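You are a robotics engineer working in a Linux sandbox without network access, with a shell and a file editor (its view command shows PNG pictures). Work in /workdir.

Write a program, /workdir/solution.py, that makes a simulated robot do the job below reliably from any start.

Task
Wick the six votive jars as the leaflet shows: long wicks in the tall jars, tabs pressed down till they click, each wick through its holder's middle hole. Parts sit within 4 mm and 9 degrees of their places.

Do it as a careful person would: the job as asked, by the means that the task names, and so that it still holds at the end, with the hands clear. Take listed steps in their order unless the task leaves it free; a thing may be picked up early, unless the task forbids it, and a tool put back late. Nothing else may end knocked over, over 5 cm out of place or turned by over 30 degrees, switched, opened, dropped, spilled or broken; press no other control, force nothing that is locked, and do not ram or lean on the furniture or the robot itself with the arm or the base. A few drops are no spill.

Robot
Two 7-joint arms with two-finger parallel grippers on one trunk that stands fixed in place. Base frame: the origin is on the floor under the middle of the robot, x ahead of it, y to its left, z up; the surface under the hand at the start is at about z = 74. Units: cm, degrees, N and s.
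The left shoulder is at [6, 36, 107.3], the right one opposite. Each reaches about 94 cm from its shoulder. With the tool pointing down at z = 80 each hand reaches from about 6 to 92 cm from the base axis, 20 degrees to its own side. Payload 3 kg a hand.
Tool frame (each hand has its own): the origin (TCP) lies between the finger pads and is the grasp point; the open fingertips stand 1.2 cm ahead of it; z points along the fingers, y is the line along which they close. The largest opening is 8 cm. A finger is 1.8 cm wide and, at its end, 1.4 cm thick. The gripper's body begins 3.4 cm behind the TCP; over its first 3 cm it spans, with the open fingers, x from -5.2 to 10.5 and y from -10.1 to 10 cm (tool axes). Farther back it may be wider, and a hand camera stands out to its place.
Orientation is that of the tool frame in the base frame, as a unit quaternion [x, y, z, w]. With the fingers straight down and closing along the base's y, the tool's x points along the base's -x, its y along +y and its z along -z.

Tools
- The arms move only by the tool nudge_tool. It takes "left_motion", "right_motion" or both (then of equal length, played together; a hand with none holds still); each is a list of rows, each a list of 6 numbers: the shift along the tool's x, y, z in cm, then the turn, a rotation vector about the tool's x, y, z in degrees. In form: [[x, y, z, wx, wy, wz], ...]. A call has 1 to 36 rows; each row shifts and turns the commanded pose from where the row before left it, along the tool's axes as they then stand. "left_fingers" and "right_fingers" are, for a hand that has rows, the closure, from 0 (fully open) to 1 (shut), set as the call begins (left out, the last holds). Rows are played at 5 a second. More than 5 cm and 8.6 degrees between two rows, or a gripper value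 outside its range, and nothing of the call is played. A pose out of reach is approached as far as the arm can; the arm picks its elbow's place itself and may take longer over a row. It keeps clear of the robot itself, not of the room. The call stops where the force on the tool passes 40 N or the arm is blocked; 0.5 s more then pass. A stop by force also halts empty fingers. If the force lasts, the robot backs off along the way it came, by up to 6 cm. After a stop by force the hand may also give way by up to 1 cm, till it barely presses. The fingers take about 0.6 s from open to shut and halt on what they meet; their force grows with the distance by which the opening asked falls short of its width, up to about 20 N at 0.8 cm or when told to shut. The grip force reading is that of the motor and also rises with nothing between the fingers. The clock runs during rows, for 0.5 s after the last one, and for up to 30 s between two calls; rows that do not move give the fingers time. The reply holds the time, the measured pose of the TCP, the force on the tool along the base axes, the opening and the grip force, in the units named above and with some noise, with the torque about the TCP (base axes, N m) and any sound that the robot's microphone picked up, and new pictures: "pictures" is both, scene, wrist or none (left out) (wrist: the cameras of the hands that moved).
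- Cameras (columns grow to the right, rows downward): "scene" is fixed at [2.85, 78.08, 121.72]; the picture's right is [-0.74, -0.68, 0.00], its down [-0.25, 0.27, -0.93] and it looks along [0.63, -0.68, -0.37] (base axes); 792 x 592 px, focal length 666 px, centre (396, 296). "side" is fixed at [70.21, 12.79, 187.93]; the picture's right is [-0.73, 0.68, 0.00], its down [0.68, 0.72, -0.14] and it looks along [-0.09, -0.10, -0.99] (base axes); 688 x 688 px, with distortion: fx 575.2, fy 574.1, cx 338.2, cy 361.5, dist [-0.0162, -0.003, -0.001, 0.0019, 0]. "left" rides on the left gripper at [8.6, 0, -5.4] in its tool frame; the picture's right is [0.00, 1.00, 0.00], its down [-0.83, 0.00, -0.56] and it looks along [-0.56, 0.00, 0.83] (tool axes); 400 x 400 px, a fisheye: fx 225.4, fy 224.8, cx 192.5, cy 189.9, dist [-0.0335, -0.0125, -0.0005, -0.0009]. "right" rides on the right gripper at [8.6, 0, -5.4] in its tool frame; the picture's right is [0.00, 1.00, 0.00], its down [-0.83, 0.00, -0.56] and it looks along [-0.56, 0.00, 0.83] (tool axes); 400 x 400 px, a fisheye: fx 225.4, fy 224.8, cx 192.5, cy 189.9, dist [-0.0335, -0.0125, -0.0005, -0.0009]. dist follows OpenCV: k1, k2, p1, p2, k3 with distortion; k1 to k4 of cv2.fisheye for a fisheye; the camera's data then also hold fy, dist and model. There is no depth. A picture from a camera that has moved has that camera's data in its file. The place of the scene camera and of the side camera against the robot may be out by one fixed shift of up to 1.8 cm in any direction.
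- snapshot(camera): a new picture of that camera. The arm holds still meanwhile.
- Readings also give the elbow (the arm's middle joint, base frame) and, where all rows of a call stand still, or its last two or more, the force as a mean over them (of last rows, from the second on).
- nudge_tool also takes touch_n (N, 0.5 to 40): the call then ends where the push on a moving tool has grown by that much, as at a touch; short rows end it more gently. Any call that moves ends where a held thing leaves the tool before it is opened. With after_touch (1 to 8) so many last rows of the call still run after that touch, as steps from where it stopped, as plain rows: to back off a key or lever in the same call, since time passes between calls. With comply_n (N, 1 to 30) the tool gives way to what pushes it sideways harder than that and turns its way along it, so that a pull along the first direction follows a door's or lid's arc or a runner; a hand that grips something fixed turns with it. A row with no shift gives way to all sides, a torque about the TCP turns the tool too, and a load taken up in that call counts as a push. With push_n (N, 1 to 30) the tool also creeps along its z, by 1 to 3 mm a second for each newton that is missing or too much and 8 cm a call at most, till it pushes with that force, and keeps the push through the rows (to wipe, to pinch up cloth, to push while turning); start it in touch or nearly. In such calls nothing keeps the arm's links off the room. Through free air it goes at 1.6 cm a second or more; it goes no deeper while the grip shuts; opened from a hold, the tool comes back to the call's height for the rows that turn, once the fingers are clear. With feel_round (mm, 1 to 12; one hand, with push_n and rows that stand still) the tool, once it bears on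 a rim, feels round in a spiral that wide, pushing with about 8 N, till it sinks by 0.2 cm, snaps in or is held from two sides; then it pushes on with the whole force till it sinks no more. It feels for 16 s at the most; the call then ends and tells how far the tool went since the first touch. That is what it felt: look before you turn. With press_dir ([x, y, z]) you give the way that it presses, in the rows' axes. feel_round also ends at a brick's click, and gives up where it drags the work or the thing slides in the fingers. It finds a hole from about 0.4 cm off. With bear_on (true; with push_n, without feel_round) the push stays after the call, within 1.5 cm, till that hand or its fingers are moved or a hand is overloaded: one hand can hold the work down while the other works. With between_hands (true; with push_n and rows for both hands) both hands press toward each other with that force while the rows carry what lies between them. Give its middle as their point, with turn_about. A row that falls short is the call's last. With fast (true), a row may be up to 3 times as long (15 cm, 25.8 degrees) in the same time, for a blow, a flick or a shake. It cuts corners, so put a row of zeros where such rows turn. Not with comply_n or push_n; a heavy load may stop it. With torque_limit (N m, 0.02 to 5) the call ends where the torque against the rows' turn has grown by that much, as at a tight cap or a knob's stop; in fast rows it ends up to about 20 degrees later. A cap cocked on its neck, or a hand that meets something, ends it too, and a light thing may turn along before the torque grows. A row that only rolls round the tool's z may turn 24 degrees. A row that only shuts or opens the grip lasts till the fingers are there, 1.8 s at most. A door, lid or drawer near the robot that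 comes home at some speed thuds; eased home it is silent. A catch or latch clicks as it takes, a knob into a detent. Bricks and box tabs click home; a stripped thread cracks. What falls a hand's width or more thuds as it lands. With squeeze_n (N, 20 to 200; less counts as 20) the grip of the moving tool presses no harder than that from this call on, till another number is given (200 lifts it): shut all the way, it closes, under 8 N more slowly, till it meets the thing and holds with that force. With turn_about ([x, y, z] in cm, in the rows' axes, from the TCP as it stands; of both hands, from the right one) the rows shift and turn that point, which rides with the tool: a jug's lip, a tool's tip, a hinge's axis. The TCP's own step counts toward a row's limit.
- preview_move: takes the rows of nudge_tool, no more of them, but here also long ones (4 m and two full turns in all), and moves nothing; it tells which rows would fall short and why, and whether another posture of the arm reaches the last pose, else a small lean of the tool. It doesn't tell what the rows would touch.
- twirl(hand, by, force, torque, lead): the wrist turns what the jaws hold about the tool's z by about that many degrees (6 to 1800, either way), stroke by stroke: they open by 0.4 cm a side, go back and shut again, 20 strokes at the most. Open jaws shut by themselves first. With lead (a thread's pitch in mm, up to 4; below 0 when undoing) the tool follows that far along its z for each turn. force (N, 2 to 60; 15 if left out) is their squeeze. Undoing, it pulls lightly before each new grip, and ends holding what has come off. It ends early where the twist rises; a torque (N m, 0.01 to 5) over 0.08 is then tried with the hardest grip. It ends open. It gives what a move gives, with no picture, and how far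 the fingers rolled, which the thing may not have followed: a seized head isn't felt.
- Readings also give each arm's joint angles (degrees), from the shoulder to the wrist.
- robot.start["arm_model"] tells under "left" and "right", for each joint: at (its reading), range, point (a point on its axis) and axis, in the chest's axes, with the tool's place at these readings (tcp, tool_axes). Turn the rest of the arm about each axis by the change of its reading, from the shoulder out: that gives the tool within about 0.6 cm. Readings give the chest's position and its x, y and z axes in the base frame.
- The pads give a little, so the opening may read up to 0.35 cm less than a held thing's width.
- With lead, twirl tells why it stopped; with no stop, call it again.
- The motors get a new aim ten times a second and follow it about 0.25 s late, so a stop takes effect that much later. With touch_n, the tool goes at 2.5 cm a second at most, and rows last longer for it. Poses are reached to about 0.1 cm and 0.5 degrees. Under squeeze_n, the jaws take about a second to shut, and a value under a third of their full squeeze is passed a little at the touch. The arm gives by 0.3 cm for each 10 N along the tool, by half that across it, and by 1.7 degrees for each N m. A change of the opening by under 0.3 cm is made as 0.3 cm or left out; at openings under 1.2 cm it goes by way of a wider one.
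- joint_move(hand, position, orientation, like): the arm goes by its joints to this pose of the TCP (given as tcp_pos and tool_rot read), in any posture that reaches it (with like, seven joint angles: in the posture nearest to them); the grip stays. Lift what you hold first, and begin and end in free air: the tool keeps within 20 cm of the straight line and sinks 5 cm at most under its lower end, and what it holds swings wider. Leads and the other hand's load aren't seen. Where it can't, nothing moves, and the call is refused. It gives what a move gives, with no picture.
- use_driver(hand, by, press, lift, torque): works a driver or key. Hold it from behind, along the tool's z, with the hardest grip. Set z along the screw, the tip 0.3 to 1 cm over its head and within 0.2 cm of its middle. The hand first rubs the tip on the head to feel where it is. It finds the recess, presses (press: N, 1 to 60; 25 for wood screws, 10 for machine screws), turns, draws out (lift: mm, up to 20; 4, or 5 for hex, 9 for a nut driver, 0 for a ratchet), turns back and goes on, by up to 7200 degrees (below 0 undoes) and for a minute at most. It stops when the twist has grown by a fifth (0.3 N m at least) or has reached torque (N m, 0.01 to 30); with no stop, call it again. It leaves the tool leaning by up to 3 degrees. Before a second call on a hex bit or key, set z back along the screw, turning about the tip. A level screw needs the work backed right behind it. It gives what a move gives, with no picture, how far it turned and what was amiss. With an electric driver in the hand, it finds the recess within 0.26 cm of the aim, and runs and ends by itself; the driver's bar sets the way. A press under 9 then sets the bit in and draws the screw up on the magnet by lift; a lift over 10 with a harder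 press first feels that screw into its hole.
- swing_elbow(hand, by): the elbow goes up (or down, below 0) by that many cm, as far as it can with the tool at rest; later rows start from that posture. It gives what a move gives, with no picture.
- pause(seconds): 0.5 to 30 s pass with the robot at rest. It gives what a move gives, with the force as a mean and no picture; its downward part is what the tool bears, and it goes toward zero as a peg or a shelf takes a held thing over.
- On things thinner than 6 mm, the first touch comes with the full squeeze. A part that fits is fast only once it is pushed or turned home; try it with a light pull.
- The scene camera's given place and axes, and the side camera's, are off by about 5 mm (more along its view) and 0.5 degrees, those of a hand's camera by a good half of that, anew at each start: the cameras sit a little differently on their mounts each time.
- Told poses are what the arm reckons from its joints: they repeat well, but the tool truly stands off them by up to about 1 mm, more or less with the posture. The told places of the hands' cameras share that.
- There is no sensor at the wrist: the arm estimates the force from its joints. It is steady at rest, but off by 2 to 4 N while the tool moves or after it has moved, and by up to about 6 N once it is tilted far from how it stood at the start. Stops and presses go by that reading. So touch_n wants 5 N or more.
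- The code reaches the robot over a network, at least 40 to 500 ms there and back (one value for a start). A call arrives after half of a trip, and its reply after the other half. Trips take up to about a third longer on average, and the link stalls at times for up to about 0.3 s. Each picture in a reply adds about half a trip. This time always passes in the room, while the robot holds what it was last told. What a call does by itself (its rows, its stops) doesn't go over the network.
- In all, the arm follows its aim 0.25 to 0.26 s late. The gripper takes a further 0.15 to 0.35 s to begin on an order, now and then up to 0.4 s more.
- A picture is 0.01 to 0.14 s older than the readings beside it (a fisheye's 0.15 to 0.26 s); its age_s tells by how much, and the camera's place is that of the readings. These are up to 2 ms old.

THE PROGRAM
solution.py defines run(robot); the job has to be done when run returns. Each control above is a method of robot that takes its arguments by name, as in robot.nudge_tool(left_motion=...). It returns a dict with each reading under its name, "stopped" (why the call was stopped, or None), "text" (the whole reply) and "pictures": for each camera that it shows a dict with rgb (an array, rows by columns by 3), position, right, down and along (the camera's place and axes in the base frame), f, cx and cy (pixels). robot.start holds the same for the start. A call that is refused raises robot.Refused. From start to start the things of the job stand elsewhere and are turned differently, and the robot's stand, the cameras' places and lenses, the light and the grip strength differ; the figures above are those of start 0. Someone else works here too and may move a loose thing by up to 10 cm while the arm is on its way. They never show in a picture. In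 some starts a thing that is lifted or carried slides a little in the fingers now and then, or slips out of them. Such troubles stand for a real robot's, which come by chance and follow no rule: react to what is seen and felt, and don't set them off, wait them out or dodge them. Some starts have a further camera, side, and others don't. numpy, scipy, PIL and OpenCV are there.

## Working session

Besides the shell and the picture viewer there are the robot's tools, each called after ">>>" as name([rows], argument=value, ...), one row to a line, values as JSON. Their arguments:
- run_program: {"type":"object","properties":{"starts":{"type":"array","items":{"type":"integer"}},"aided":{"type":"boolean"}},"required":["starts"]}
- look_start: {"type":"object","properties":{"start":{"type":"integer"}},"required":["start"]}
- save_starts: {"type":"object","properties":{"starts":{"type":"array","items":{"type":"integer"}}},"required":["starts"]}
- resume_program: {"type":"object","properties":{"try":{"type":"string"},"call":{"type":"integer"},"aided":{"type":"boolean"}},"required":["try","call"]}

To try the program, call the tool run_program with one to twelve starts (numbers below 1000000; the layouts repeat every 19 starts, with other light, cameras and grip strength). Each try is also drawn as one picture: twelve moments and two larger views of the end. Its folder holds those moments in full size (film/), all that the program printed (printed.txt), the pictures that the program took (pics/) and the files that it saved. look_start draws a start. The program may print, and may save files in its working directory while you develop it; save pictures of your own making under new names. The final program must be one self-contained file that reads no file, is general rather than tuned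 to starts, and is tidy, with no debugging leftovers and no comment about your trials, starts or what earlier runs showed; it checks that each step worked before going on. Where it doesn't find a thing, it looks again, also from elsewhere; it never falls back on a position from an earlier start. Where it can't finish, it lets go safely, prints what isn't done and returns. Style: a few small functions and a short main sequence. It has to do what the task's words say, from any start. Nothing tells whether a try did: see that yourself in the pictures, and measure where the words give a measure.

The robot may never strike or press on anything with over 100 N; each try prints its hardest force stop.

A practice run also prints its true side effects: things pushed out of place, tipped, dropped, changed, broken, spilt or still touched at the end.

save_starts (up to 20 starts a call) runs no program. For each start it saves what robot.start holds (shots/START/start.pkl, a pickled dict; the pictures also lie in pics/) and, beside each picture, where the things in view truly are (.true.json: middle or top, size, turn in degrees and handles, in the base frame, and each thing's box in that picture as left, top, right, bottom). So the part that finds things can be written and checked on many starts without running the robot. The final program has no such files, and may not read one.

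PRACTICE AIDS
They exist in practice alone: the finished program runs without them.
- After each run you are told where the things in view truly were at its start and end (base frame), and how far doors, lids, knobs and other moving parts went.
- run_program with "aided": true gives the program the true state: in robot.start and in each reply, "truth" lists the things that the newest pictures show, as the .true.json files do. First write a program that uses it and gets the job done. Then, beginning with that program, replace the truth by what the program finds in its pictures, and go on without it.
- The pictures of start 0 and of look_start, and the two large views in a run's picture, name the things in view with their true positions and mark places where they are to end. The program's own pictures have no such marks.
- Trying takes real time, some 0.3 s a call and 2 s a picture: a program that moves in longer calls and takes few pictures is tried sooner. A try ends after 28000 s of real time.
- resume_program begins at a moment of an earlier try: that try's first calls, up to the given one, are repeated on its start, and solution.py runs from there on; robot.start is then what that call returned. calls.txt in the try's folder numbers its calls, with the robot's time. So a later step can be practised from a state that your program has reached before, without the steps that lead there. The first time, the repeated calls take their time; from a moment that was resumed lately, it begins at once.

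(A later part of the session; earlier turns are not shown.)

View /workdir/pics/a.jpg

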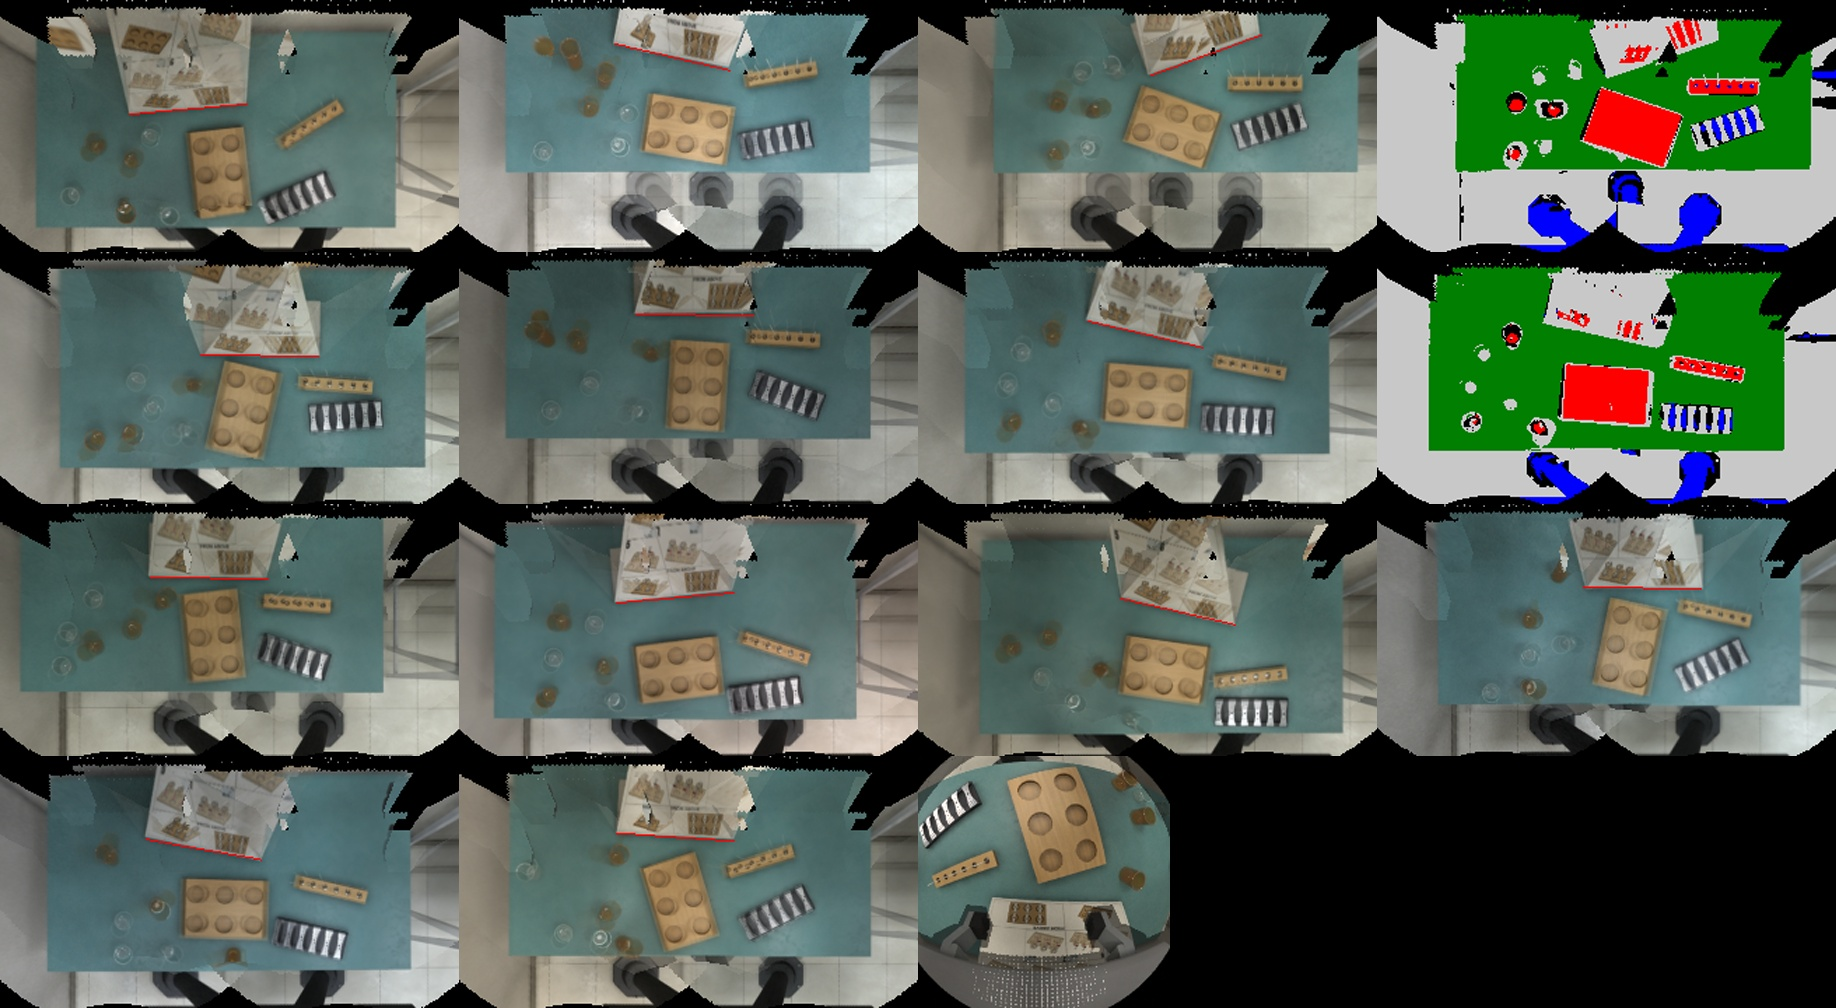

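```bash
cd /workdir; ls; ls dev runs; cat dev/p1.py
```

```text
dev
mont.py
pics
runs
shots
solution.py
start0
tr.py
dev:
a1.py
base.py
cam.py
data.py
e1.py
e2.py
ev.py
p1.py
show.py

runs:
002_start0
003_start0
004_start1
004_start3
004_start4
004_start5
005_start10
005_start11
005_start12
005_start2
005_start6
005_start7
005_start8
005_start9
"""Wick six votive jars: jars into the board, wicks into the jars, holders over the wicks.

Units are cm and degrees in the base frame. A tool pose is [x, y, z, yaw, tilt]: the fingers close along a
level line, and a positive tilt points them toward the yaw's heading, which lowers the hand camera.
"""
from dataclasses import dataclass, replace
from itertools import product

import cv2
import numpy as np
from scipy.optimize import least_squares
from scipy.spatial.transform import Rotation

TABLE = 74.0
BOARD_TOP, POCKET_FLOOR, POCKET_RADIUS = TABLE + 2.2, TABLE + 1.0, 3.03
STRIP_TOP, STRIP_FLOOR, RACK_TOP = TABLE + 2.0, TABLE + 1.0, TABLE + 2.9
JAR_RADIUS, JAR_FLOOR, HOLDER_RISE = 2.9, 0.7, 0.9
LENGTH = {"tall jar": 7.8, "short jar": 5.4, "long wick": 9.5, "short wick": 7.1}
SLAB = {"board": (30.0, 20.0, BOARD_TOP), "strip": (25.0, 4.4, STRIP_TOP), "rack": (26.4, 9.6, TABLE + 2.0)}
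EX, EY, UP = np.eye(3)
RANDOM = np.random.default_rng(0)


class Unfinished(Exception):
    """A step could not be done."""


# ---------------------------------------------------------------- geometry

def wrap(angle, period=360):
    return (angle + period / 2) % period - period / 2


def heading(vector):
    return np.degrees(np.arctan2(vector[1], vector[0]))


def level(yaw):
    return np.array([np.cos(np.radians(yaw)), np.sin(np.radians(yaw)), 0.0])


def turned(yaw, pitch=0.0):
    """Axes turned to a heading, with their x raised by the pitch."""
    return Rotation.from_euler("ZY", [yaw, -pitch], degrees=True).as_matrix()


def tool_axes(yaw, tilt):
    return turned(yaw, tilt) @ np.diag([-1.0, 1.0, -1.0])


def apart(a, b):
    """Level distance between points."""
    return np.linalg.norm(np.asarray(a)[..., :2] - np.asarray(b)[..., :2], axis=-1)


def at_height(point, z):
    return np.array([point[0], point[1], z])


def lattice(xs, ys, zs):
    return np.array(list(product(xs, ys, zs)), float)


def span(low, high, step=1.0):
    return np.linspace(low, high, int(np.ceil(abs(high - low) / step)) + 1)


@dataclass(frozen=True, eq=False)
class Thing:
    """A part's pose. The origin is at its top (rim, tip or plate) and its z points up when it stands upright."""
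    kind: str
    pos: np.ndarray
    axes: np.ndarray
    score: float = 0.0

    def point(self, local):
        return self.pos + np.asarray(local, float) @ self.axes.T

    @property
    def yaw(self):
        return heading(self.axes[:, 0])

    @property
    def lean(self):
        return np.degrees(np.arccos(np.clip(self.axes[2, 2], -1, 1)))


# ---------------------------------------------------------------- pictures

class View:
    """A hand-camera picture in log colour, with the gripper and the dark corners blanked out."""

    def __init__(self, picture, mount, gap):
        self.picture, self.mount = picture, mount
        self.told = np.array([picture["right"], picture["down"], picture["along"]], float)
        colour = np.log(picture["rgb"].astype(np.float32) + 20)
        blank = np.where(self.hidden(gap), np.nan, 0).astype(np.float32)[..., None]
        self.layers = {blur: cv2.GaussianBlur(colour, (0, 0), 0.7 * blur) + blank for blur in (1, 2, 4)}

    @property
    def axes(self):
        return Rotation.from_rotvec(self.mount[3:]).as_matrix() @ self.told

    @property
    def eye(self):
        return self.picture["position"] + self.mount[:3] @ self.told

    def lens(self, rays):
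        """Pixels of rays given in the camera's axes."""
        picture = self.picture
        off_axis = np.hypot(rays[..., 0], rays[..., 1]) + 1e-9
        angle = np.arctan2(off_axis, rays[..., 2])
        k1, k2, k3, k4 = map(float, picture["dist"])
        square = np.minimum(angle, 1.2) ** 2
        scale = angle * (1 + square * (k1 + square * (k2 + square * (k3 + square * k4)))) / off_axis
        return np.stack([rays[..., 0] * scale * float(picture["f"]) + float(picture["cx"]),
                         rays[..., 1] * scale * float(picture["fy"]) + float(picture["cy"])], -1)

    def hidden(self, gap):
        """Pixels that show the gripper or lie outside the lens circle."""
        camera = np.array([[0, 1, 0], [-0.827, 0, -0.562], [-0.562, 0, 0.827]])
        solids = [lattice([2.6], span(-12, 12, 0.2), span(-9, -3.0, 0.2))]
        for side in (1, -1):
            solids.append(lattice((-1.1, 1.2), side * (gap / 2 + np.array([0.0, 1.7])), (-0.9, 1.4)))
            solids.append(np.vstack([lattice((-1.2, 1.3), side * (gap / 2 + np.array([0.6, 1.9])), [-0.6]),
                                     lattice((-1.3, 1.5), side * (gap / 2 + np.array([1.0, 3.2])), (-2.0, -3.4))]))
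        mask = np.ones(self.picture["rgb"].shape[:2], np.uint8)
        cv2.circle(mask, (round(self.picture["cx"]), round(self.picture["cy"])), int(0.96 * self.picture["f"]), 0, -1)
        for index, solid in enumerate(solids):
            pixels = self.lens((solid - [8.6, 0, -5.4]) @ camera.T).round().astype(np.int32)
            if index:
                cv2.fillConvexPoly(mask, cv2.convexHull(pixels), 1)
            else:
                for pixel in pixels:
                    cv2.circle(mask, tuple(map(int, pixel)), 4, 1, -1)
        return mask > 0

    def pixels(self, points):
        return self.lens((points - self.eye).astype(np.float32) @ self.axes.T.astype(np.float32))

    def read(self, pixels, blur=1):
        grid = pixels.reshape(len(pixels), -1, 2).astype(np.float32)
        colours = cv2.remap(self.layers[blur], grid, None, cv2.INTER_LINEAR, borderValue=(np.nan,) * 3)
        return colours.reshape(*pixels.shape[:-1], 3)

    def colours(self, points, blur=1):
        return self.read(self.pixels(points), blur)

    def across(self, points, tangents, half_width, blur):
        """Colours on a curve and just to either side of it."""
        middle = self.pixels(points)
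        normal = (self.pixels(points + 0.2 * tangents) - middle)[..., ::-1] * np.float32([1, -1])
        reach = half_width * self.picture["f"] / np.linalg.norm(points - self.eye, axis=-1) + 0.7 + 0.9 * blur
        normal *= (reach / (np.linalg.norm(normal, axis=-1) + 1e-6))[..., None]
        return [self.read(middle + side * normal, blur) for side in (0, 1, -1)]

    def line(self, points, tangents, half_width, blur):
        """From 0 to 1, how clearly a thin line of its own colour runs through each point."""
        middle, left, right = self.across(points, tangents, half_width, blur)
        return soft(np.sqrt(np.maximum(((middle - left) * (middle - right)).sum(-1), 0)))

    def edge(self, points, tangents, blur):
        """From 0 to 1, how clearly the colour steps across each point."""
        _, left, right = self.across(points, tangents, 0.0, blur)
        return soft(np.linalg.norm(left - right, axis=-1) / 2)


def soft(contrast):
    return contrast / (np.abs(contrast) + 0.15)


def warmth(colours):
    """Red over green: below zero on the teal table, near zero on metal and paper, above it on wood and amber."""
    return colours[..., 0] - colours[..., 1]


def yellowness(colours):
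    return colours[..., 1] - colours[..., 2]


def seen_mean(samples, doubt=0.1):
    """Mean along the last axis over the samples in sight; it shrinks where few are."""
    seen = np.isfinite(samples)
    return np.where(seen, samples, 0).sum(-1) / ((1 - doubt) * seen.sum(-1) + doubt * samples.shape[-1])


# ---------------------------------------------------------------- shapes

def ring(radius, count, centre=(0, 0, 0)):
    """Points and tangents of a level circle."""
    angles = np.linspace(0, 2 * np.pi, count, endpoint=False)
    out = np.c_[np.cos(angles), np.sin(angles), np.zeros(count)]
    return np.stack([centre + radius * out, np.cross(UP, out)])


def stroke(start, end, count):
    """Points and tangents of a straight line."""
    start, end = np.array(start, float), np.array(end, float)
    points = start + (np.arange(count)[:, None] + 0.5) / count * (end - start)
    return np.stack([points, np.tile((end - start) / np.linalg.norm(end - start), (count, 1))])


def outline(length, width, step):
    corners = np.array([[1, 1, 0], [-1, 1, 0], [-1, -1, 0], [1, -1, 0]]) * [length / 2, width / 2, 0]
    return np.hstack([stroke(a, b, int(np.ceil(np.linalg.norm(a - b) / step)))
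                      for a, b in zip(corners, np.roll(corners, 1, 0))])


def placed(shape, pos, axes):
    """A shape's points and tangents at each of many poses."""
    axes = np.swapaxes(axes, -1, -2).astype(np.float32)
    points, tangents = shape.astype(np.float32)
    return pos[:, None].astype(np.float32) + points @ axes, tangents @ axes


def holder_side(side):
    """One long edge of a holder: narrow at the waist, stepping down toward both ends."""
    x = np.r_[np.linspace(-2.8, 2.8, 13), -4.2, -3.75, -3.25, 3.25, 3.75, 4.2]
    points = np.c_[x, side * np.minimum(0.73 + 0.036 * x ** 2, 1.2), -0.27 * np.maximum(np.ceil(2 * abs(x) - 6), 0)]
    return np.stack([points, np.c_[np.ones_like(x), side * 0.072 * x * (abs(x) < 3.5), 0 * x]])


POCKETS = lattice((-10, 0, 10), (-5, 5), [0])
STRIP_HOLES = lattice(4.0 * (np.arange(6) - 2.5), [0], [0])
RACK_SLOTS = lattice(4.3 * (np.arange(6) - 2.5), [0], [RACK_TOP - SLAB["rack"][2]])
HOLDER_HOLES = lattice((-1.78, 0, 1.78), [0], [0])
RIM = ring(JAR_RADIUS - 0.13, 32, (0, 0, -0.1))
BOARD_EDGES = np.hstack([outline(30, 20, 2.5)] + [ring(POCKET_RADIUS, 14, centre) for centre in POCKETS])
STRIP_EDGES = np.hstack([outline(25, 4.4, 2.5)] + [ring(0.85, 8, centre) for centre in STRIP_HOLES])
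HOLDER_EDGES = np.hstack([holder_side(1), holder_side(-1)]
                         + [stroke((x, -1, -0.8), (x, 1, -0.8), 4) for x in (-4.45, 4.45)])
HOLDER_EYES = np.hstack([ring(radius, 8, centre) for centre, radius in zip(HOLDER_HOLES, (0.17, 0.32, 0.17))])


def match_board(view, kind, pos, axes, blur):
    return view.edge(*placed(BOARD_EDGES, pos, axes), blur)


def match_strip(view, kind, pos, axes, blur):
    return view.edge(*placed(STRIP_EDGES, pos, axes), blur)


def match_holder(view, kind, pos, axes, blur):
    return view.edge(*placed(np.hstack([HOLDER_EDGES, HOLDER_EYES]), pos, axes), blur)


def match_rack(view, kind, pos, axes, blur):
    across = turned(90)
    return np.hstack([match_holder(view, kind, pos + axes @ slot, axes @ across, blur) for slot in RACK_SLOTS])


def match_jar(view, kind, pos, axes, blur):
    return view.line(*placed(RIM, pos, axes), 0.13, blur)


def match_wick(view, kind, pos, axes, blur):
    """A pale rod that ends at the tip."""
    rod = np.hstack([stroke((0, 0, -0.1), (0, 0, 1.2 - LENGTH[kind]), 16), stroke((0, 0, -0.08), (0, 0, -0.6), 4),
                     stroke((0, 0, 0.08), (0, 0, 0.6), 4)])
    middle, left, right = view.across(*placed(rod, pos, axes), 0.14, blur)
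    contrast = np.sqrt(np.maximum(((middle - left) * (middle - right)).sum(-1), 0))
    paler = 2 * middle[..., 2] + middle[..., 0] > left[..., 2] + right[..., 2] + (left[..., 0] + right[..., 0]) / 2
    return soft(contrast * paler) * np.r_[np.full(20, 1.2), np.full(4, -1.2)]


MATCH = {"board": match_board, "strip": match_strip, "rack": match_rack, "holder": match_holder,
         "jar": match_jar, "wick": match_wick}


def family(kind):
    return kind.split()[-1]


def scores(views, kind, pos, axes, blur=1):
    """How well a kind of thing, at each of many poses, matches the views."""
    match = MATCH[family(kind)]
    return np.concatenate([
        seen_mean(np.hstack([match(view, kind, pos[i:i + 4000], axes[i:i + 4000], blur) for view in views]))
        for i in range(0, len(pos), 4000)])


def fit(views, thing, shift, turn=(0, 0, 0), frame=np.eye(3), pivot=(0, 0, 0), blurs=(2, 2, 2, 1, 1, 1, 1, 1, 1)):
    """The best matching pose near the given one, by a shrinking random search along and about the frame's axes."""
    spread = np.r_[shift, np.radians(turn)]
    free = spread > 0
    mean, cover = np.zeros(free.sum()), np.eye(free.sum())
    for blur in blurs:
        draws = np.vstack([mean, RANDOM.multivariate_normal(mean, cover, 60 * free.sum())])
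        steps = np.zeros((len(draws), 6))
        steps[:, free] = draws * spread[free]
        axes = Rotation.from_rotvec(steps[:, 3:] @ frame.T).as_matrix() @ thing.axes
        pos = thing.point(pivot) + steps[:, :3] @ frame.T - axes @ np.asarray(pivot, float)
        found = scores(views, thing.kind, pos, axes, blur)
        best = np.argsort(0.002 * (draws ** 2).sum(1) - found)[:5 * free.sum() + 3]
        mean = np.average(draws[best], axis=0, weights=1 / np.arange(1, len(best) + 1))
        cover = 0.9 * (draws[best] - mean).T @ (draws[best] - mean) / len(best) + 0.1 * cover
    return Thing(thing.kind, pos[best[0]], axes[best[0]], found[best[0]])


# ---------------------------------------------------------------- finding things on the table

CELL = 0.5
FIELD = np.stack(np.meshgrid(np.arange(20, 110, CELL), np.arange(-62, 102, CELL), [0.0], indexing="ij"), -1)[:, :, 0]


def plan_view(views, z):
    """The table from straight above, as far as things lie at height z."""
    total, weights = 0, 1e-12
    for view in views:
        colours = view.colours(FIELD + z * UP)
        weight = np.isfinite(colours[..., :1]) * np.linalg.norm(FIELD + z * UP - view.eye, axis=-1)[..., None] ** -6.0
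        total, weights = total + np.nan_to_num(colours) * weight * 1e9, weights + weight * 1e9
    return np.where(weights > 1e-11, total / weights, np.nan)


def materials(views, z):
    """Masks of what the plan view shows."""
    colours = plan_view(views, z)
    table = (warmth(colours) < -0.17) & (yellowness(colours) < 0.25)
    light = colours[..., 1] - np.median(colours[table][:, 1])
    wood = (warmth(colours) + yellowness(colours) > 0.35) & (light > -0.45)
    grey = np.isfinite(light) & ~table & ~wood
    return {"table": table, "wood": wood, "grey": grey, "dark": grey & (light < -0.45), "pale": grey & (light > -0.2)}


def best_rectangle(inside, around, size, yaws, open_back=False):
    """The rectangle that best covers one mask with the other in a band round it: (score, place, yaw)."""
    reach = int((np.hypot(*size) / 2 + 3) / CELL)
    offsets = np.moveaxis(np.mgrid[-reach:reach + 1, -reach:reach + 1], 0, -1) * CELL
    best = []
    for yaw in yaws:
        local = offsets @ turned(yaw)[:2, :2]
        outside = (np.abs(local) - np.array(size) / 2).max(-1)
        core, band = outside < 0, (outside > 0.5) & (outside < 2.5) & ~(open_back & (local[..., 0] > 0))
        score = sum(cv2.filter2D(mask.astype(np.float32), -1, part / part.sum(), borderType=cv2.BORDER_CONSTANT)
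                    for mask, part in ((inside, core), (around, band)))
        cell = np.unravel_index(score.argmax(), score.shape)
        best.append((score[cell] / 2, FIELD[cell], yaw))
    return max(best, key=lambda entry: entry[0])


def covered(thing, margin):
    """The cells of the plan view that a board, strip or rack takes up."""
    local = (FIELD - thing.pos) @ thing.axes
    return (np.abs(local[..., :2]) < np.array(SLAB[thing.kind][:2]) / 2 + margin).all(-1)


def find_slab(views, kind, inside, around):
    *size, top = SLAB[kind]
    score, place, yaw = best_rectangle(inside, around, size, range(0, 180, 4))
    return fit(views, Thing(kind, place + top * UP, turned(yaw)), (0.5, 0.5, 0), (0, 0, 2)) if score > 0.65 else None


def find_leaflet(views):
    """The middle of the leaflet's foot edge; its x points the way it leans."""
    seen = materials(views, TABLE)
    score, place, yaw = best_rectangle(seen["pale"], seen["table"] | seen["wood"], (8, 43), range(-40, 41, 3), True)
    return Thing("leaflet", place - 4 * level(yaw) + TABLE * UP, turned(yaw), score)


def peaks(places, values, distance, floor):
    """Indices of the best values over a floor that keep a distance from better ones."""
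    chosen = []
    for index in np.argsort(-values)[:np.count_nonzero(values > floor)]:
        if all(np.linalg.norm(places[index] - places[other]) > distance for other in chosen):
            chosen.append(index)
    return chosen
```

```bash
cd /workdir; cat dev/a1.py; cat dev/data.py dev/show.py dev/ev.py; cat /tmp/t.py
```

```text
import numpy as np, pickle, cv2, time
from scipy.spatial.transform import Rotation as Rot
UP = np.array([0., 0., 1.])
STILL = [0.] * 6
def ori(yaw=0, tilt=0):
    return Rot.from_euler('ZY', [yaw, -tilt], degrees=True).as_matrix() @ np.diag([-1., 1., -1.])
def wrap(a): return (a + 180) % 360 - 180
SH = []
LOG = open('log.txt','w')
def print(*a): LOG.write(' '.join(map(str,a))+'\n'); LOG.flush()
class Arm:
    def __init__(s, robot, name):
        s.robot, s.name = robot, name
        s.side = 1 if name == 'left' else -1
        s.shoulder = np.array([6, 36 * s.side, 107.3])
        s.read(robot.start); s.sync()
        s.aim = np.r_[s.pos, np.degrees(np.arctan2(-s.rot[1,0], -s.rot[0,0])), 0]
    def read(s, r):
        s.reply = r
        s.pos = np.array(r[s.name + '_tcp_pos'], float)
        s.rot = Rot.from_quat(r[s.name + '_tool_rot']).as_matrix()
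        s.width = r[s.name + '_gripper_width']; s.force = np.array(r[s.name + '_wrist_force'])
    def sync(s):
        s.cpos, s.crot = s.pos, s.rot
        if hasattr(s, 'aim'):
            yaw = np.degrees(np.arctan2(-s.rot[0,1], s.rot[1,1])); 
            mid = s.az(s.pos) - 45 * s.side
            s.aim = np.r_[s.pos, mid + wrap(yaw - mid), np.degrees(np.arctan2(-s.rot[2,0], -s.rot[2,2]))]
    def play(s, rows, gap=None, tag=None, **k):
        if gap is not None: k[s.name + '_fingers'] = float(np.clip(1 - gap / 8, 0, 1))
        for i in range(0, len(rows), 36):
            last = i + 36 >= len(rows)
            r = s.robot.nudge_tool(**{s.name + '_motion': rows[i:i + 36]}, pictures='wrist' if tag and last else 'none', **k)
            s.read(r)
            if r['stopped']: break
        if r['stopped'] or 'push_n' in k: s.sync()
        if tag and s.name in r['pictures']:
            d = dict(r['pictures'][s.name]); d['tag'] = tag; d['cam'] = s.name; d['read'] = {a: b for a, b in r.items() if a not in ('pictures', 'text')}; SH.append(d)
        ex = [l for l in r['text'].split('\n') if not l.startswith(('left', 'right', 'chest', 'clock', 'stopped in row'))]
        if ex or (r['stopped'] and 'as much as was asked' not in r['stopped']): print('   !!', r['clock'], ex, r['stopped'])
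        return r
    def move(s, *way, step=4.0, tag=None, **k):
        rows = []
        for goal in way:
            goal = np.array(goal, float); start = np.r_[s.cpos, s.aim[3:]]
            d = goal - start; res = Rot.from_matrix(s.crot @ ori(*start[3:]).T).as_rotvec()
            n = int(np.ceil(max(np.linalg.norm(d[:3]) / step, (np.hypot(d[3], d[4]) + np.degrees(np.linalg.norm(res))) / 7.5, 1)))
            for i in range(1, n + 1):
                q = start + d * i / n; R = Rot.from_rotvec(res * (1 - i / n)).as_matrix() @ ori(*q[3:])
                rows.append([*map(float, s.crot.T @ (q[:3] - s.cpos)), *map(float, Rot.from_matrix(s.crot.T @ R).as_rotvec(degrees=True))])
                s.cpos, s.crot = q[:3], R
            s.aim = goal
        r = s.play(rows + [STILL] * (2 if tag else 0), tag=tag, **k)
        e = s.pos - s.cpos; a = Rot.from_matrix(s.rot @ s.crot.T).as_rotvec(degrees=True)
        if np.linalg.norm(e) > 0.15 or np.linalg.norm(a) > 0.7:
            print('   off', s.name, r['clock'], np.round(s.aim, 1), np.round(e, 2), np.round(a, 1), r['text'][-700:] if np.linalg.norm(e) > 1 and not r['stopped'] else '') if np.linalg.norm(e) > .4 else 0; s.sync()
        return r
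    def grip(s, gap, n=3, **k): return s.play([STILL] * n, gap=gap, **k)
    def stretch(s, p, yaw, tilt):
        z = ori(yaw, tilt)[:, 2]; w = np.array(p) - 20.7 * z - s.shoulder; a = w @ z
        return np.hypot(a, np.linalg.norm(w - a * z) - 8.8)
    def az(s, p): return np.degrees(np.arctan2(p[1] - s.shoulder[1], p[0] - s.shoulder[0]))
    def unwind(s, p, yaw):
        mid = s.az(p) - 45 * s.side
        return mid + wrap(yaw - mid)
def hand_points(gap):
    def box(x, y, z): return np.stack(np.meshgrid(np.arange(x[0], x[1] + .01, (x[1]-x[0])/np.ceil(x[1]-x[0])), np.arange(y[0], y[1] + .01, (y[1]-y[0])/np.ceil(y[1]-y[0])), [z]), -1).reshape(-1, 3)
    P = [box((-2.3, 2.3), (-10.2, 10.2), -3.4), box((-3.3, 3.3), (-10.4, 10.4), -7), box((-5.3, -3), (-4.5, 4.5), -5), box((7, 10.7), (-1.5, 1.5), -5)]
    for sg in (1, -1):
        P += [box((-.9, .9), (gap / 2, gap / 2 + 1.4), 1.2) * [1, sg, 1], box((-1.1, 1.1), (gap / 2 + 1, gap / 2 + 2.7), -1.8) * [1, sg, 1]]
    return np.vstack(P)
def clearance(p, yaw, tilt, gap, obs):
    obs = np.array([o for o in obs if np.hypot(o[0] - p[0], o[1] - p[1]) > 2]).reshape(-1, 4)
    if not len(obs): return 9
    X = p + hand_points(gap) @ ori(yaw, tilt).T
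    d = np.hypot(X[:, None, 0] - obs[:, 0], X[:, None, 1] - obs[:, 1]) - obs[:, 2]; h = X[:, None, 2] - obs[:, 3]
    return np.maximum(d, h).min()
def best(arm, p, yaws, tilt, gap, obs):
    out = []
    for yaw in yaws:
        yaw = arm.unwind(p, yaw); rel = yaw - arm.az(p)
        if abs(rel + 45 * arm.side) > 155: continue
        st = arm.stretch(p, yaw, tilt)
        if st > 71: continue
        c = clearance(np.array(p), yaw, tilt, gap, obs)
        out.append((abs(rel) / 90 + 2 * max(0, st - 68.5) + 10 * max(0, 1.5 - c) ** 2, yaw))
    return min(out) if out else (1e3, 0)
ANY = range(-180, 180, 15)
def plan(arms, a, ya, ga, b, yb, gb, obs, tilts):
    out = []
    for arm in arms:
        for t in tilts:
            c1, y1 = best(arm, a, ya, t, ga, obs); c2, y2 = best(arm, b, yb, t, gb, obs)
            out.append((c1 + c2 + abs(t) / 8, arm.name, y1, y2, t))
    return min(out)
def run(robot):
    SH.append({'tag':'start','cam':'left', **robot.start['pictures']['left'], 'read':{a: b for a, b in robot.start.items() if a not in ('pictures', 'text')}})
    L, R = Arm(robot, 'left'), Arm(robot, 'right'); arms = {'left': L, 'right': R}
    cur = [L]
    def T(name): return [t for t in cur[0].reply['truth'] if name in t['name']]
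    def C(t): return np.array(t['centre'])
    def use(a):
        if a is not cur[0]:
            o = cur[0]; o.move([*o.aim[:2], 100, *o.aim[3:]], [38, 62 * o.side, 106, 0, 0]); a.read(o.reply); cur[0] = a
    def st(t): return f"{t['centre']} y{t['yaw']} t{t['tilt']}"
    def rel(a, t): return f"{np.round(C(t) - a.pos, 2)} y{wrap(t['yaw'] - a.aim[3]):.0f} t{t['tilt']} w{a.width}"
    def viewpose(target, yaw, tilt, dist):
        Rm = ori(yaw, tilt); cam = np.array(target) - dist * (Rm @ [-.56, 0, .83])
        return [*(cam - Rm @ [8.6, 0, -5.4]), yaw, tilt]
    try:
        for p in ([70, 18, 104, 0, -20], [72, 52, 104, 0, -20], [55, 60, 104, 0, -20]): L.move(p, tag='survey')
        b = T('board')[0]; c = C(b); yb = wrap(2 * b['yaw']) / 2
        hs = T('holder'); hc = np.mean([C(h) for h in hs], 0) + .4 * UP
        az = L.az(c)
        for yaw, tilt, d in ((-75, -20, 24), (0, -10, 26), (60, -20, 24)): L.move(viewpose(c + UP, az + yaw, tilt, d), tag='calboard')
        L.move([38, 62, 106, 0, 0]); cur[0] = R
        for p in ([70, -20, 104, 0, -20], [55, -20, 104, 0, -20]): R.move(p, tag='survey')
        az = R.az(hc)
        for yaw, tilt, d in ((-70, -15, 21), (0, 0, 22), (80, -15, 21)): R.move(viewpose(hc, az + yaw, tilt, d), tag='calrack')
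        use(L); h0 = max((C(h) for h in hs), key=lambda p: p[1]) + .4 * UP; az = L.az(h0)
        for yaw, tilt, d in ((-70, 0, 21), (0, 0, 22), (70, 0, 21)): L.move(viewpose(h0, az + yaw, tilt, d), tag='calrack')
        L.move([*L.aim[:2], 96, *L.aim[3:]])
        b = T('board')[0]; c = C(b); yb = wrap(2 * b['yaw']) / 2
        u = np.array([np.cos(np.radians(yb)), np.sin(np.radians(yb)), 0]); v = np.cross(UP, u)
        if v @ [1, -.5, 0] < 0: v = -v
        rows = {k: sorted([c + sg * 5 * v + i * 10 * u for i in (-1, 0, 1)], key=lambda p: p[1] + .3 * p[0]) for k, sg in (('tall', 1), ('short', -1))}
        hy = np.degrees(np.arctan2(v[1], v[0]))
        W = sorted([C(t) for t in T('long')], key=lambda p: -p[1]); e = (W[2] - W[0]) / np.linalg.norm(W[2] - W[0])
        wicks = [np.r_[(W[1] + e * 4 * (i - 1))[:2], 84.5 if i < 3 else 82.1] for i in range(6)]
        stood = [[*w[:2], .2, w[2]] for w in wicks]
        def obs(): return [[*t['centre'][:2], 2.9, t['foot_top_z'][1]] for t in T('jar')] + [o for o in stood if o]
        for kind, H in (('tall', 7.8), ('short', 5.4)):
            todo = [0, 1, 2]
            for P in rows[kind]:
                i = min(todo, key=lambda i: np.linalg.norm(C(T(kind)[i]) - c)); todo.remove(i)
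                for attempt in range(3):
                    t = T(kind)[i]
                    if t['tilt'] > 10: print('   lying', st(t)); break
                    a = C(t) + (H / 2 - .8) * UP; q = np.r_[P[:2], 75 + H - .8]
                    cost, _, y1, y2, tl = plan([L], a, ANY, 8, q, ANY, 7, obs(), (0, -10, -20, -30, -40))
                    if cost > 500: print('   UNREACHABLE', st(t)); break
                    L.move([*a[:2], 88, y1, tl] if attempt else [*a[:2], max(L.aim[2], 88), y1, tl], [*a[:2], a[2] + 6, y1, tl], gap=8, tag='prejar ' + kind)
                    t2 = T(kind)[i]
                    if np.linalg.norm(C(t2) - C(t)) > .15: print('   MOVED', kind, st(t), '->', st(t2), L.reply['clock']); continue
                    L.move([*a, y1, tl], step=2); L.grip(0)
                    print(L.reply['clock'], kind, i, 'plan', round(cost, 1), round(y1), round(y2), tl, 'grip', rel(L, T(kind)[i]))
                    L.move([*a[:2], 84 + H, y1, tl], [*q[:2], 84 + H, y2, tl], [*q[:2], q[2] + 2.2, y2, tl], tag='heldjar ' + kind)
                    print('      over', rel(L, T(kind)[i]))
                    if L.width < 5 or np.linalg.norm(C(T(kind)[i]) - L.pos) > 6: print('   LOST', st(T(kind)[i])); L.move([*q[:2], 92, y2, tl], tag='lost'); continue
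                    off = C(T(kind)[i]) - L.pos; q[:2] -= off[:2]
                    L.move([*q[:2], q[2] + 1.8, y2, tl]); L.move([*(q - .5 * UP), y2, tl], step=.5, touch_n=6)
                    dz = L.pos[2] - q[2]
                    L.grip(7); L.move([*q[:2], 88, y2, tl], tag='setjar ' + kind)
                    print('      set dz', round(dz, 2), st(T(kind)[i]), np.round(P, 2)); break
        def near(name, P): return min(T(name), key=lambda t: np.linalg.norm(C(t)[:2] - P[:2]))
        for k, kind, H in ((0, 'tall', 7.8), (3, 'short', 5.4)):
            for i, P in enumerate(rows[kind][::-1]):
                j = near('jar', P)
                if np.linalg.norm(C(j)[:2] - P[:2]) > 1: continue
                a = wicks[k + i] - .2 * UP; q = np.r_[C(j)[:2], a[2] + .7]
                cost, n, y1, y2, tl = plan([L, R], a, ANY, 2.4, q, ANY, 2.4, obs(), (0, 10, 20, 30))
                print('wick', k + i, 'plan', round(cost, 1), n, round(y1), round(y2), tl)
                if cost > 100: continue
                A = arms[n]; use(A)
                A.move([*A.aim[:2], max(A.aim[2], 90), *A.aim[3:]], [*a[:2], 90, y1, tl], [*a[:2], a[2] + 4, y1, tl], gap=2.4, tag='prewick')
                idx = T('long').index(near('long', a))
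                if k == 0 and np.linalg.norm(C(T('long')[idx])[:2] - a[:2]) > .3: print('   MOVED wick', [st(t) for t in T('long')]); continue
                A.move([*a, y1, tl], step=2); A.grip(0); stood[k + i] = None
                if k == 0: print(A.reply['clock'], '  grip', rel(A, T('long')[idx]))
                A.move([*a[:2], a[2] + 11, y1, tl], [*q[:2], a[2] + 11, y2, tl], tag='heldwick ' + kind)
                if k == 0: print('      over', rel(A, T('long')[idx]))
                if A.width < .05: print('   LOST wick', A.width, [st(t) for t in T('long')]); A.move([*A.aim[:2], 96, *A.aim[3:]], tag='lost'); continue
                A.move([*q[:2], q[2] + .7, y2, tl], step=3)
                r = A.move([*q[:2], q[2] - .9, y2, tl], step=.2, touch_n=14)
                print('      press', round(A.pos[2] - q[2], 2), A.force, r.get('heard'), A.width, (r['stopped'] or '')[:20])
                A.grip(2); A.move([*q[:2], 90, y2, tl], tag='setwick ' + kind); stood.append([*q[:2], .2, q[2] + .2])
                if k == 0: print('      set', st(T('long')[idx]), 'jar', st(near('jar', P)))
        order = sorted(range(6), key=lambda i: -C(T('holder')[i])[1])
        for k, kind, H in ((0, 'tall', 7.8), (3, 'short', 5.4)):
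            for i, P in enumerate(rows[kind][::-1]):
                j = near('jar', P); idx = order[2 * i + (k > 0)]; h = T('holder')[idx]
                if np.linalg.norm(C(j)[:2] - P[:2]) > 1: continue
                tip = [o for o in stood if o and np.hypot(o[0] - P[0], o[1] - P[1]) < 1]
                if not tip: continue
                a = np.r_[C(h)[:2], 76.9 + .8]; q = np.r_[C(j)[:2], 75.1 + H + .8]
                if k == 0: q[:2] = C(near('long', P))[:2]
                cost, n, y1, y2, tl = plan([L, R], a, [h['yaw'], h['yaw'] + 180], 2.6, q, [hy, hy + 180], 2, obs(), (0,))
                print('holder', idx, 'plan', round(cost, 1), n, round(y1), round(y2), tl)
                if cost > 100: continue
                A = arms[n]; use(A)
                A.move([*A.aim[:2], max(A.aim[2], 88), *A.aim[3:]], [*a[:2], 88, y1, tl], [*a[:2], a[2] + 5, y1, tl], gap=2.6, tag='prehold')
                if np.linalg.norm(C(T('holder')[idx]) - C(h)) > .15: print('   MOVED holder', st(h), st(T('holder')[idx])); continue
                A.move([*a, y1, tl], step=2); A.grip(0, tag='griphold')
                print(A.reply['clock'], '  grip', rel(A, T('holder')[idx]))
                A.move([*a[:2], 88.5, y1, tl], [*q[:2], 88.5, y2, tl], [*q[:2], q[2] + 3.2, y2, tl], tag='heldhold')
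                print('      over', rel(A, T('holder')[idx]))
                if A.width < 1: print('   LOST', st(T('holder')[idx])); A.move([*A.aim[:2], 94, *A.aim[3:]], tag='lost'); continue
                A.move([*q[:2], q[2] - .4, y2, tl], step=.5, touch_n=5)
                dz = A.pos[2] - q[2]
                A.grip(A.width + .45, tag='openhold'); A.move([*q[:2], 88, y2, tl], step=2, tag='sethold')
                print('      set dz', round(dz, 2), A.width, st(T('holder')[idx]), round(hy), 'jar', st(near('jar', P)))
        cur[0].move([*cur[0].aim[:2], 100, *cur[0].aim[3:]], tag='end')
    finally:
        pickle.dump(SH, open('shots.pkl', 'wb'))
import pickle,glob,sys,numpy as np,cv2
sys.path.insert(0,'/workdir/dev')
from show import mont
def load(run): return pickle.load(open(run+'/shots.pkl','rb'))
def tr(d,name): return [t for t in d['read']['truth'] if name in t['name']]
def gap(d): return d['read'][d['cam']+'_gripper_width']
RUNS=sorted(glob.glob('/workdir/runs/00[45]_*'))
def draw(view,pts,im=None,col=(255,0,0),sc=1):
    if im is None: im=cv2.resize(view.picture['rgb'],None,fx=sc,fy=sc,interpolation=cv2.INTER_CUBIC)
    for p in view.pixels(np.asarray(pts).reshape(-1,3)):
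        if np.all(np.abs(p)<2000): cv2.circle(im,tuple(int(round(x)) for x in (p+.5)*sc-.5),1 if sc>2 else 0,col,-1)
    return im
import pickle,sys,cv2,numpy as np
def mont(ims,n,out,sc=1,labels=None):
    ims=[cv2.resize(np.ascontiguousarray(i[:,:,::-1]),None,fx=sc,fy=sc,interpolation=cv2.INTER_CUBIC) for i in ims]
    H=max(i.shape[0] for i in ims);W=max(i.shape[1] for i in ims)
    M=np.zeros((H*((len(ims)+n-1)//n),W*n,3),np.uint8)
    for j,i in enumerate(ims):
        if labels: cv2.putText(i,str(labels[j]),(5,18),0,.6,(0,0,255),2)
        M[j//n*H:j//n*H+i.shape[0],j%n*W:j%n*W+i.shape[1]]=i
    cv2.imwrite(out,M)
if __name__=='__main__':
    S=pickle.load(open(sys.argv[1]+'/shots.pkl','rb'))
    idx=eval(sys.argv[2])
    mont([S[i]['rgb'] for i in idx],int(sys.argv[3]),sys.argv[5] if len(sys.argv)>5 else 'pics/a.png',float(sys.argv[4]),[f"{i} {S[i]['tag']}" for i in idx])
import sys,re,numpy as np
for d in sys.argv[1:]:
    print('==',d); prev=None
    for l in open(d+'/log.txt'):
        m=re.search(r'(grip|over) \[(.*?)\] y(\S+) t(\d+) w(\S+)',l)
        if m:
            v=np.array(m[2].split(),float)
            if m[1]=='grip': prev=(v,float(m[3]),l.strip())
            elif prev and (np.linalg.norm(v-prev[0])>.25 or int(m[4])>1 or abs((float(m[3])-prev[1]+180)%360-180)>2): print('  SLIDE',prev[2],'=>',l.strip())
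        if re.search('MOVED|LOST|UNREACH|lying|left the tool|thud|off ',l) or ('!!' in l and 'snap' not in l): print(l.rstrip()[:260])
        m=re.search(r'(set dz|press) (\S+)',l)
        if m and (abs(float(m[2]))>.3 or (m[1]=='press' and 'snap' not in l)): print(l.rstrip())
import sys; sys.path.insert(0,'/workdir/dev')
from data import *; from p1 import *; import time
ims=[]
for run in RUNS:
    S=load(run); t0=time.time()
    V=[View(d,np.zeros(6),gap(d)) for d in S if d['tag']=='survey']
    m=materials(V,76.1); d=[d for d in S if d['tag']=='survey'][0]
    b=find_slab(V,'board',m['wood'],~m['wood']); rest=~covered(b,1)
    s=find_slab(V,'strip',m['wood']&rest,m['table'])
    r=find_slab(V,'rack',.5*m['grey']+m['dark'],m['table']); lf=find_leaflet(V)
    tb=tr(d,'board')[0]; hs=tr(d,'holder'); w=sorted(tr(d,'long'),key=lambda t:t['centre'][1])
    print(run[-8:],'board',np.round(b.pos-tb['centre'],2)[:2],round(wrap(b.yaw-tb['yaw'],180),1),round(b.score,2),'rack',np.round(r.pos-np.mean([h['centre'] for h in hs],0),2)[:2],round(wrap(r.yaw+90-hs[0]['yaw'],180),1),round(r.score,2),'strip',np.round((w[1]['centre']-s.pos)@s.axes,2)[:2],round(wrap(s.yaw-w[0]['yaw'],180),1),round(s.score,2),'leaf',lf.pos[:2].round(),round(lf.yaw),round(lf.score,2),round(time.time()-t0,1))
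    im=np.nan_to_num(np.exp(plan_view(V,74))-20).clip(0,255).astype(np.uint8)
    for p in lf.point(lattice([0],span(-21,21,.5),[0])): im[int((p[0]-20)/CELL),int((p[1]+62)/CELL)]=(255,0,0)
    ims.append(im[::-1,::-1])
    if len(ims) in (3,7): ims.append((np.stack([m['wood'],m['table']*.5,m['dark']],-1)*255+m['pale'][...,None]*200).astype(np.uint8)[::-1,::-1])
v=V[0]; im=v.picture['rgb'].copy(); im[v.hidden(8)]//=2; ims.append(cv2.resize(im,(180,180)))
mont(ims,4,'pics/a.jpg',1.4)
```

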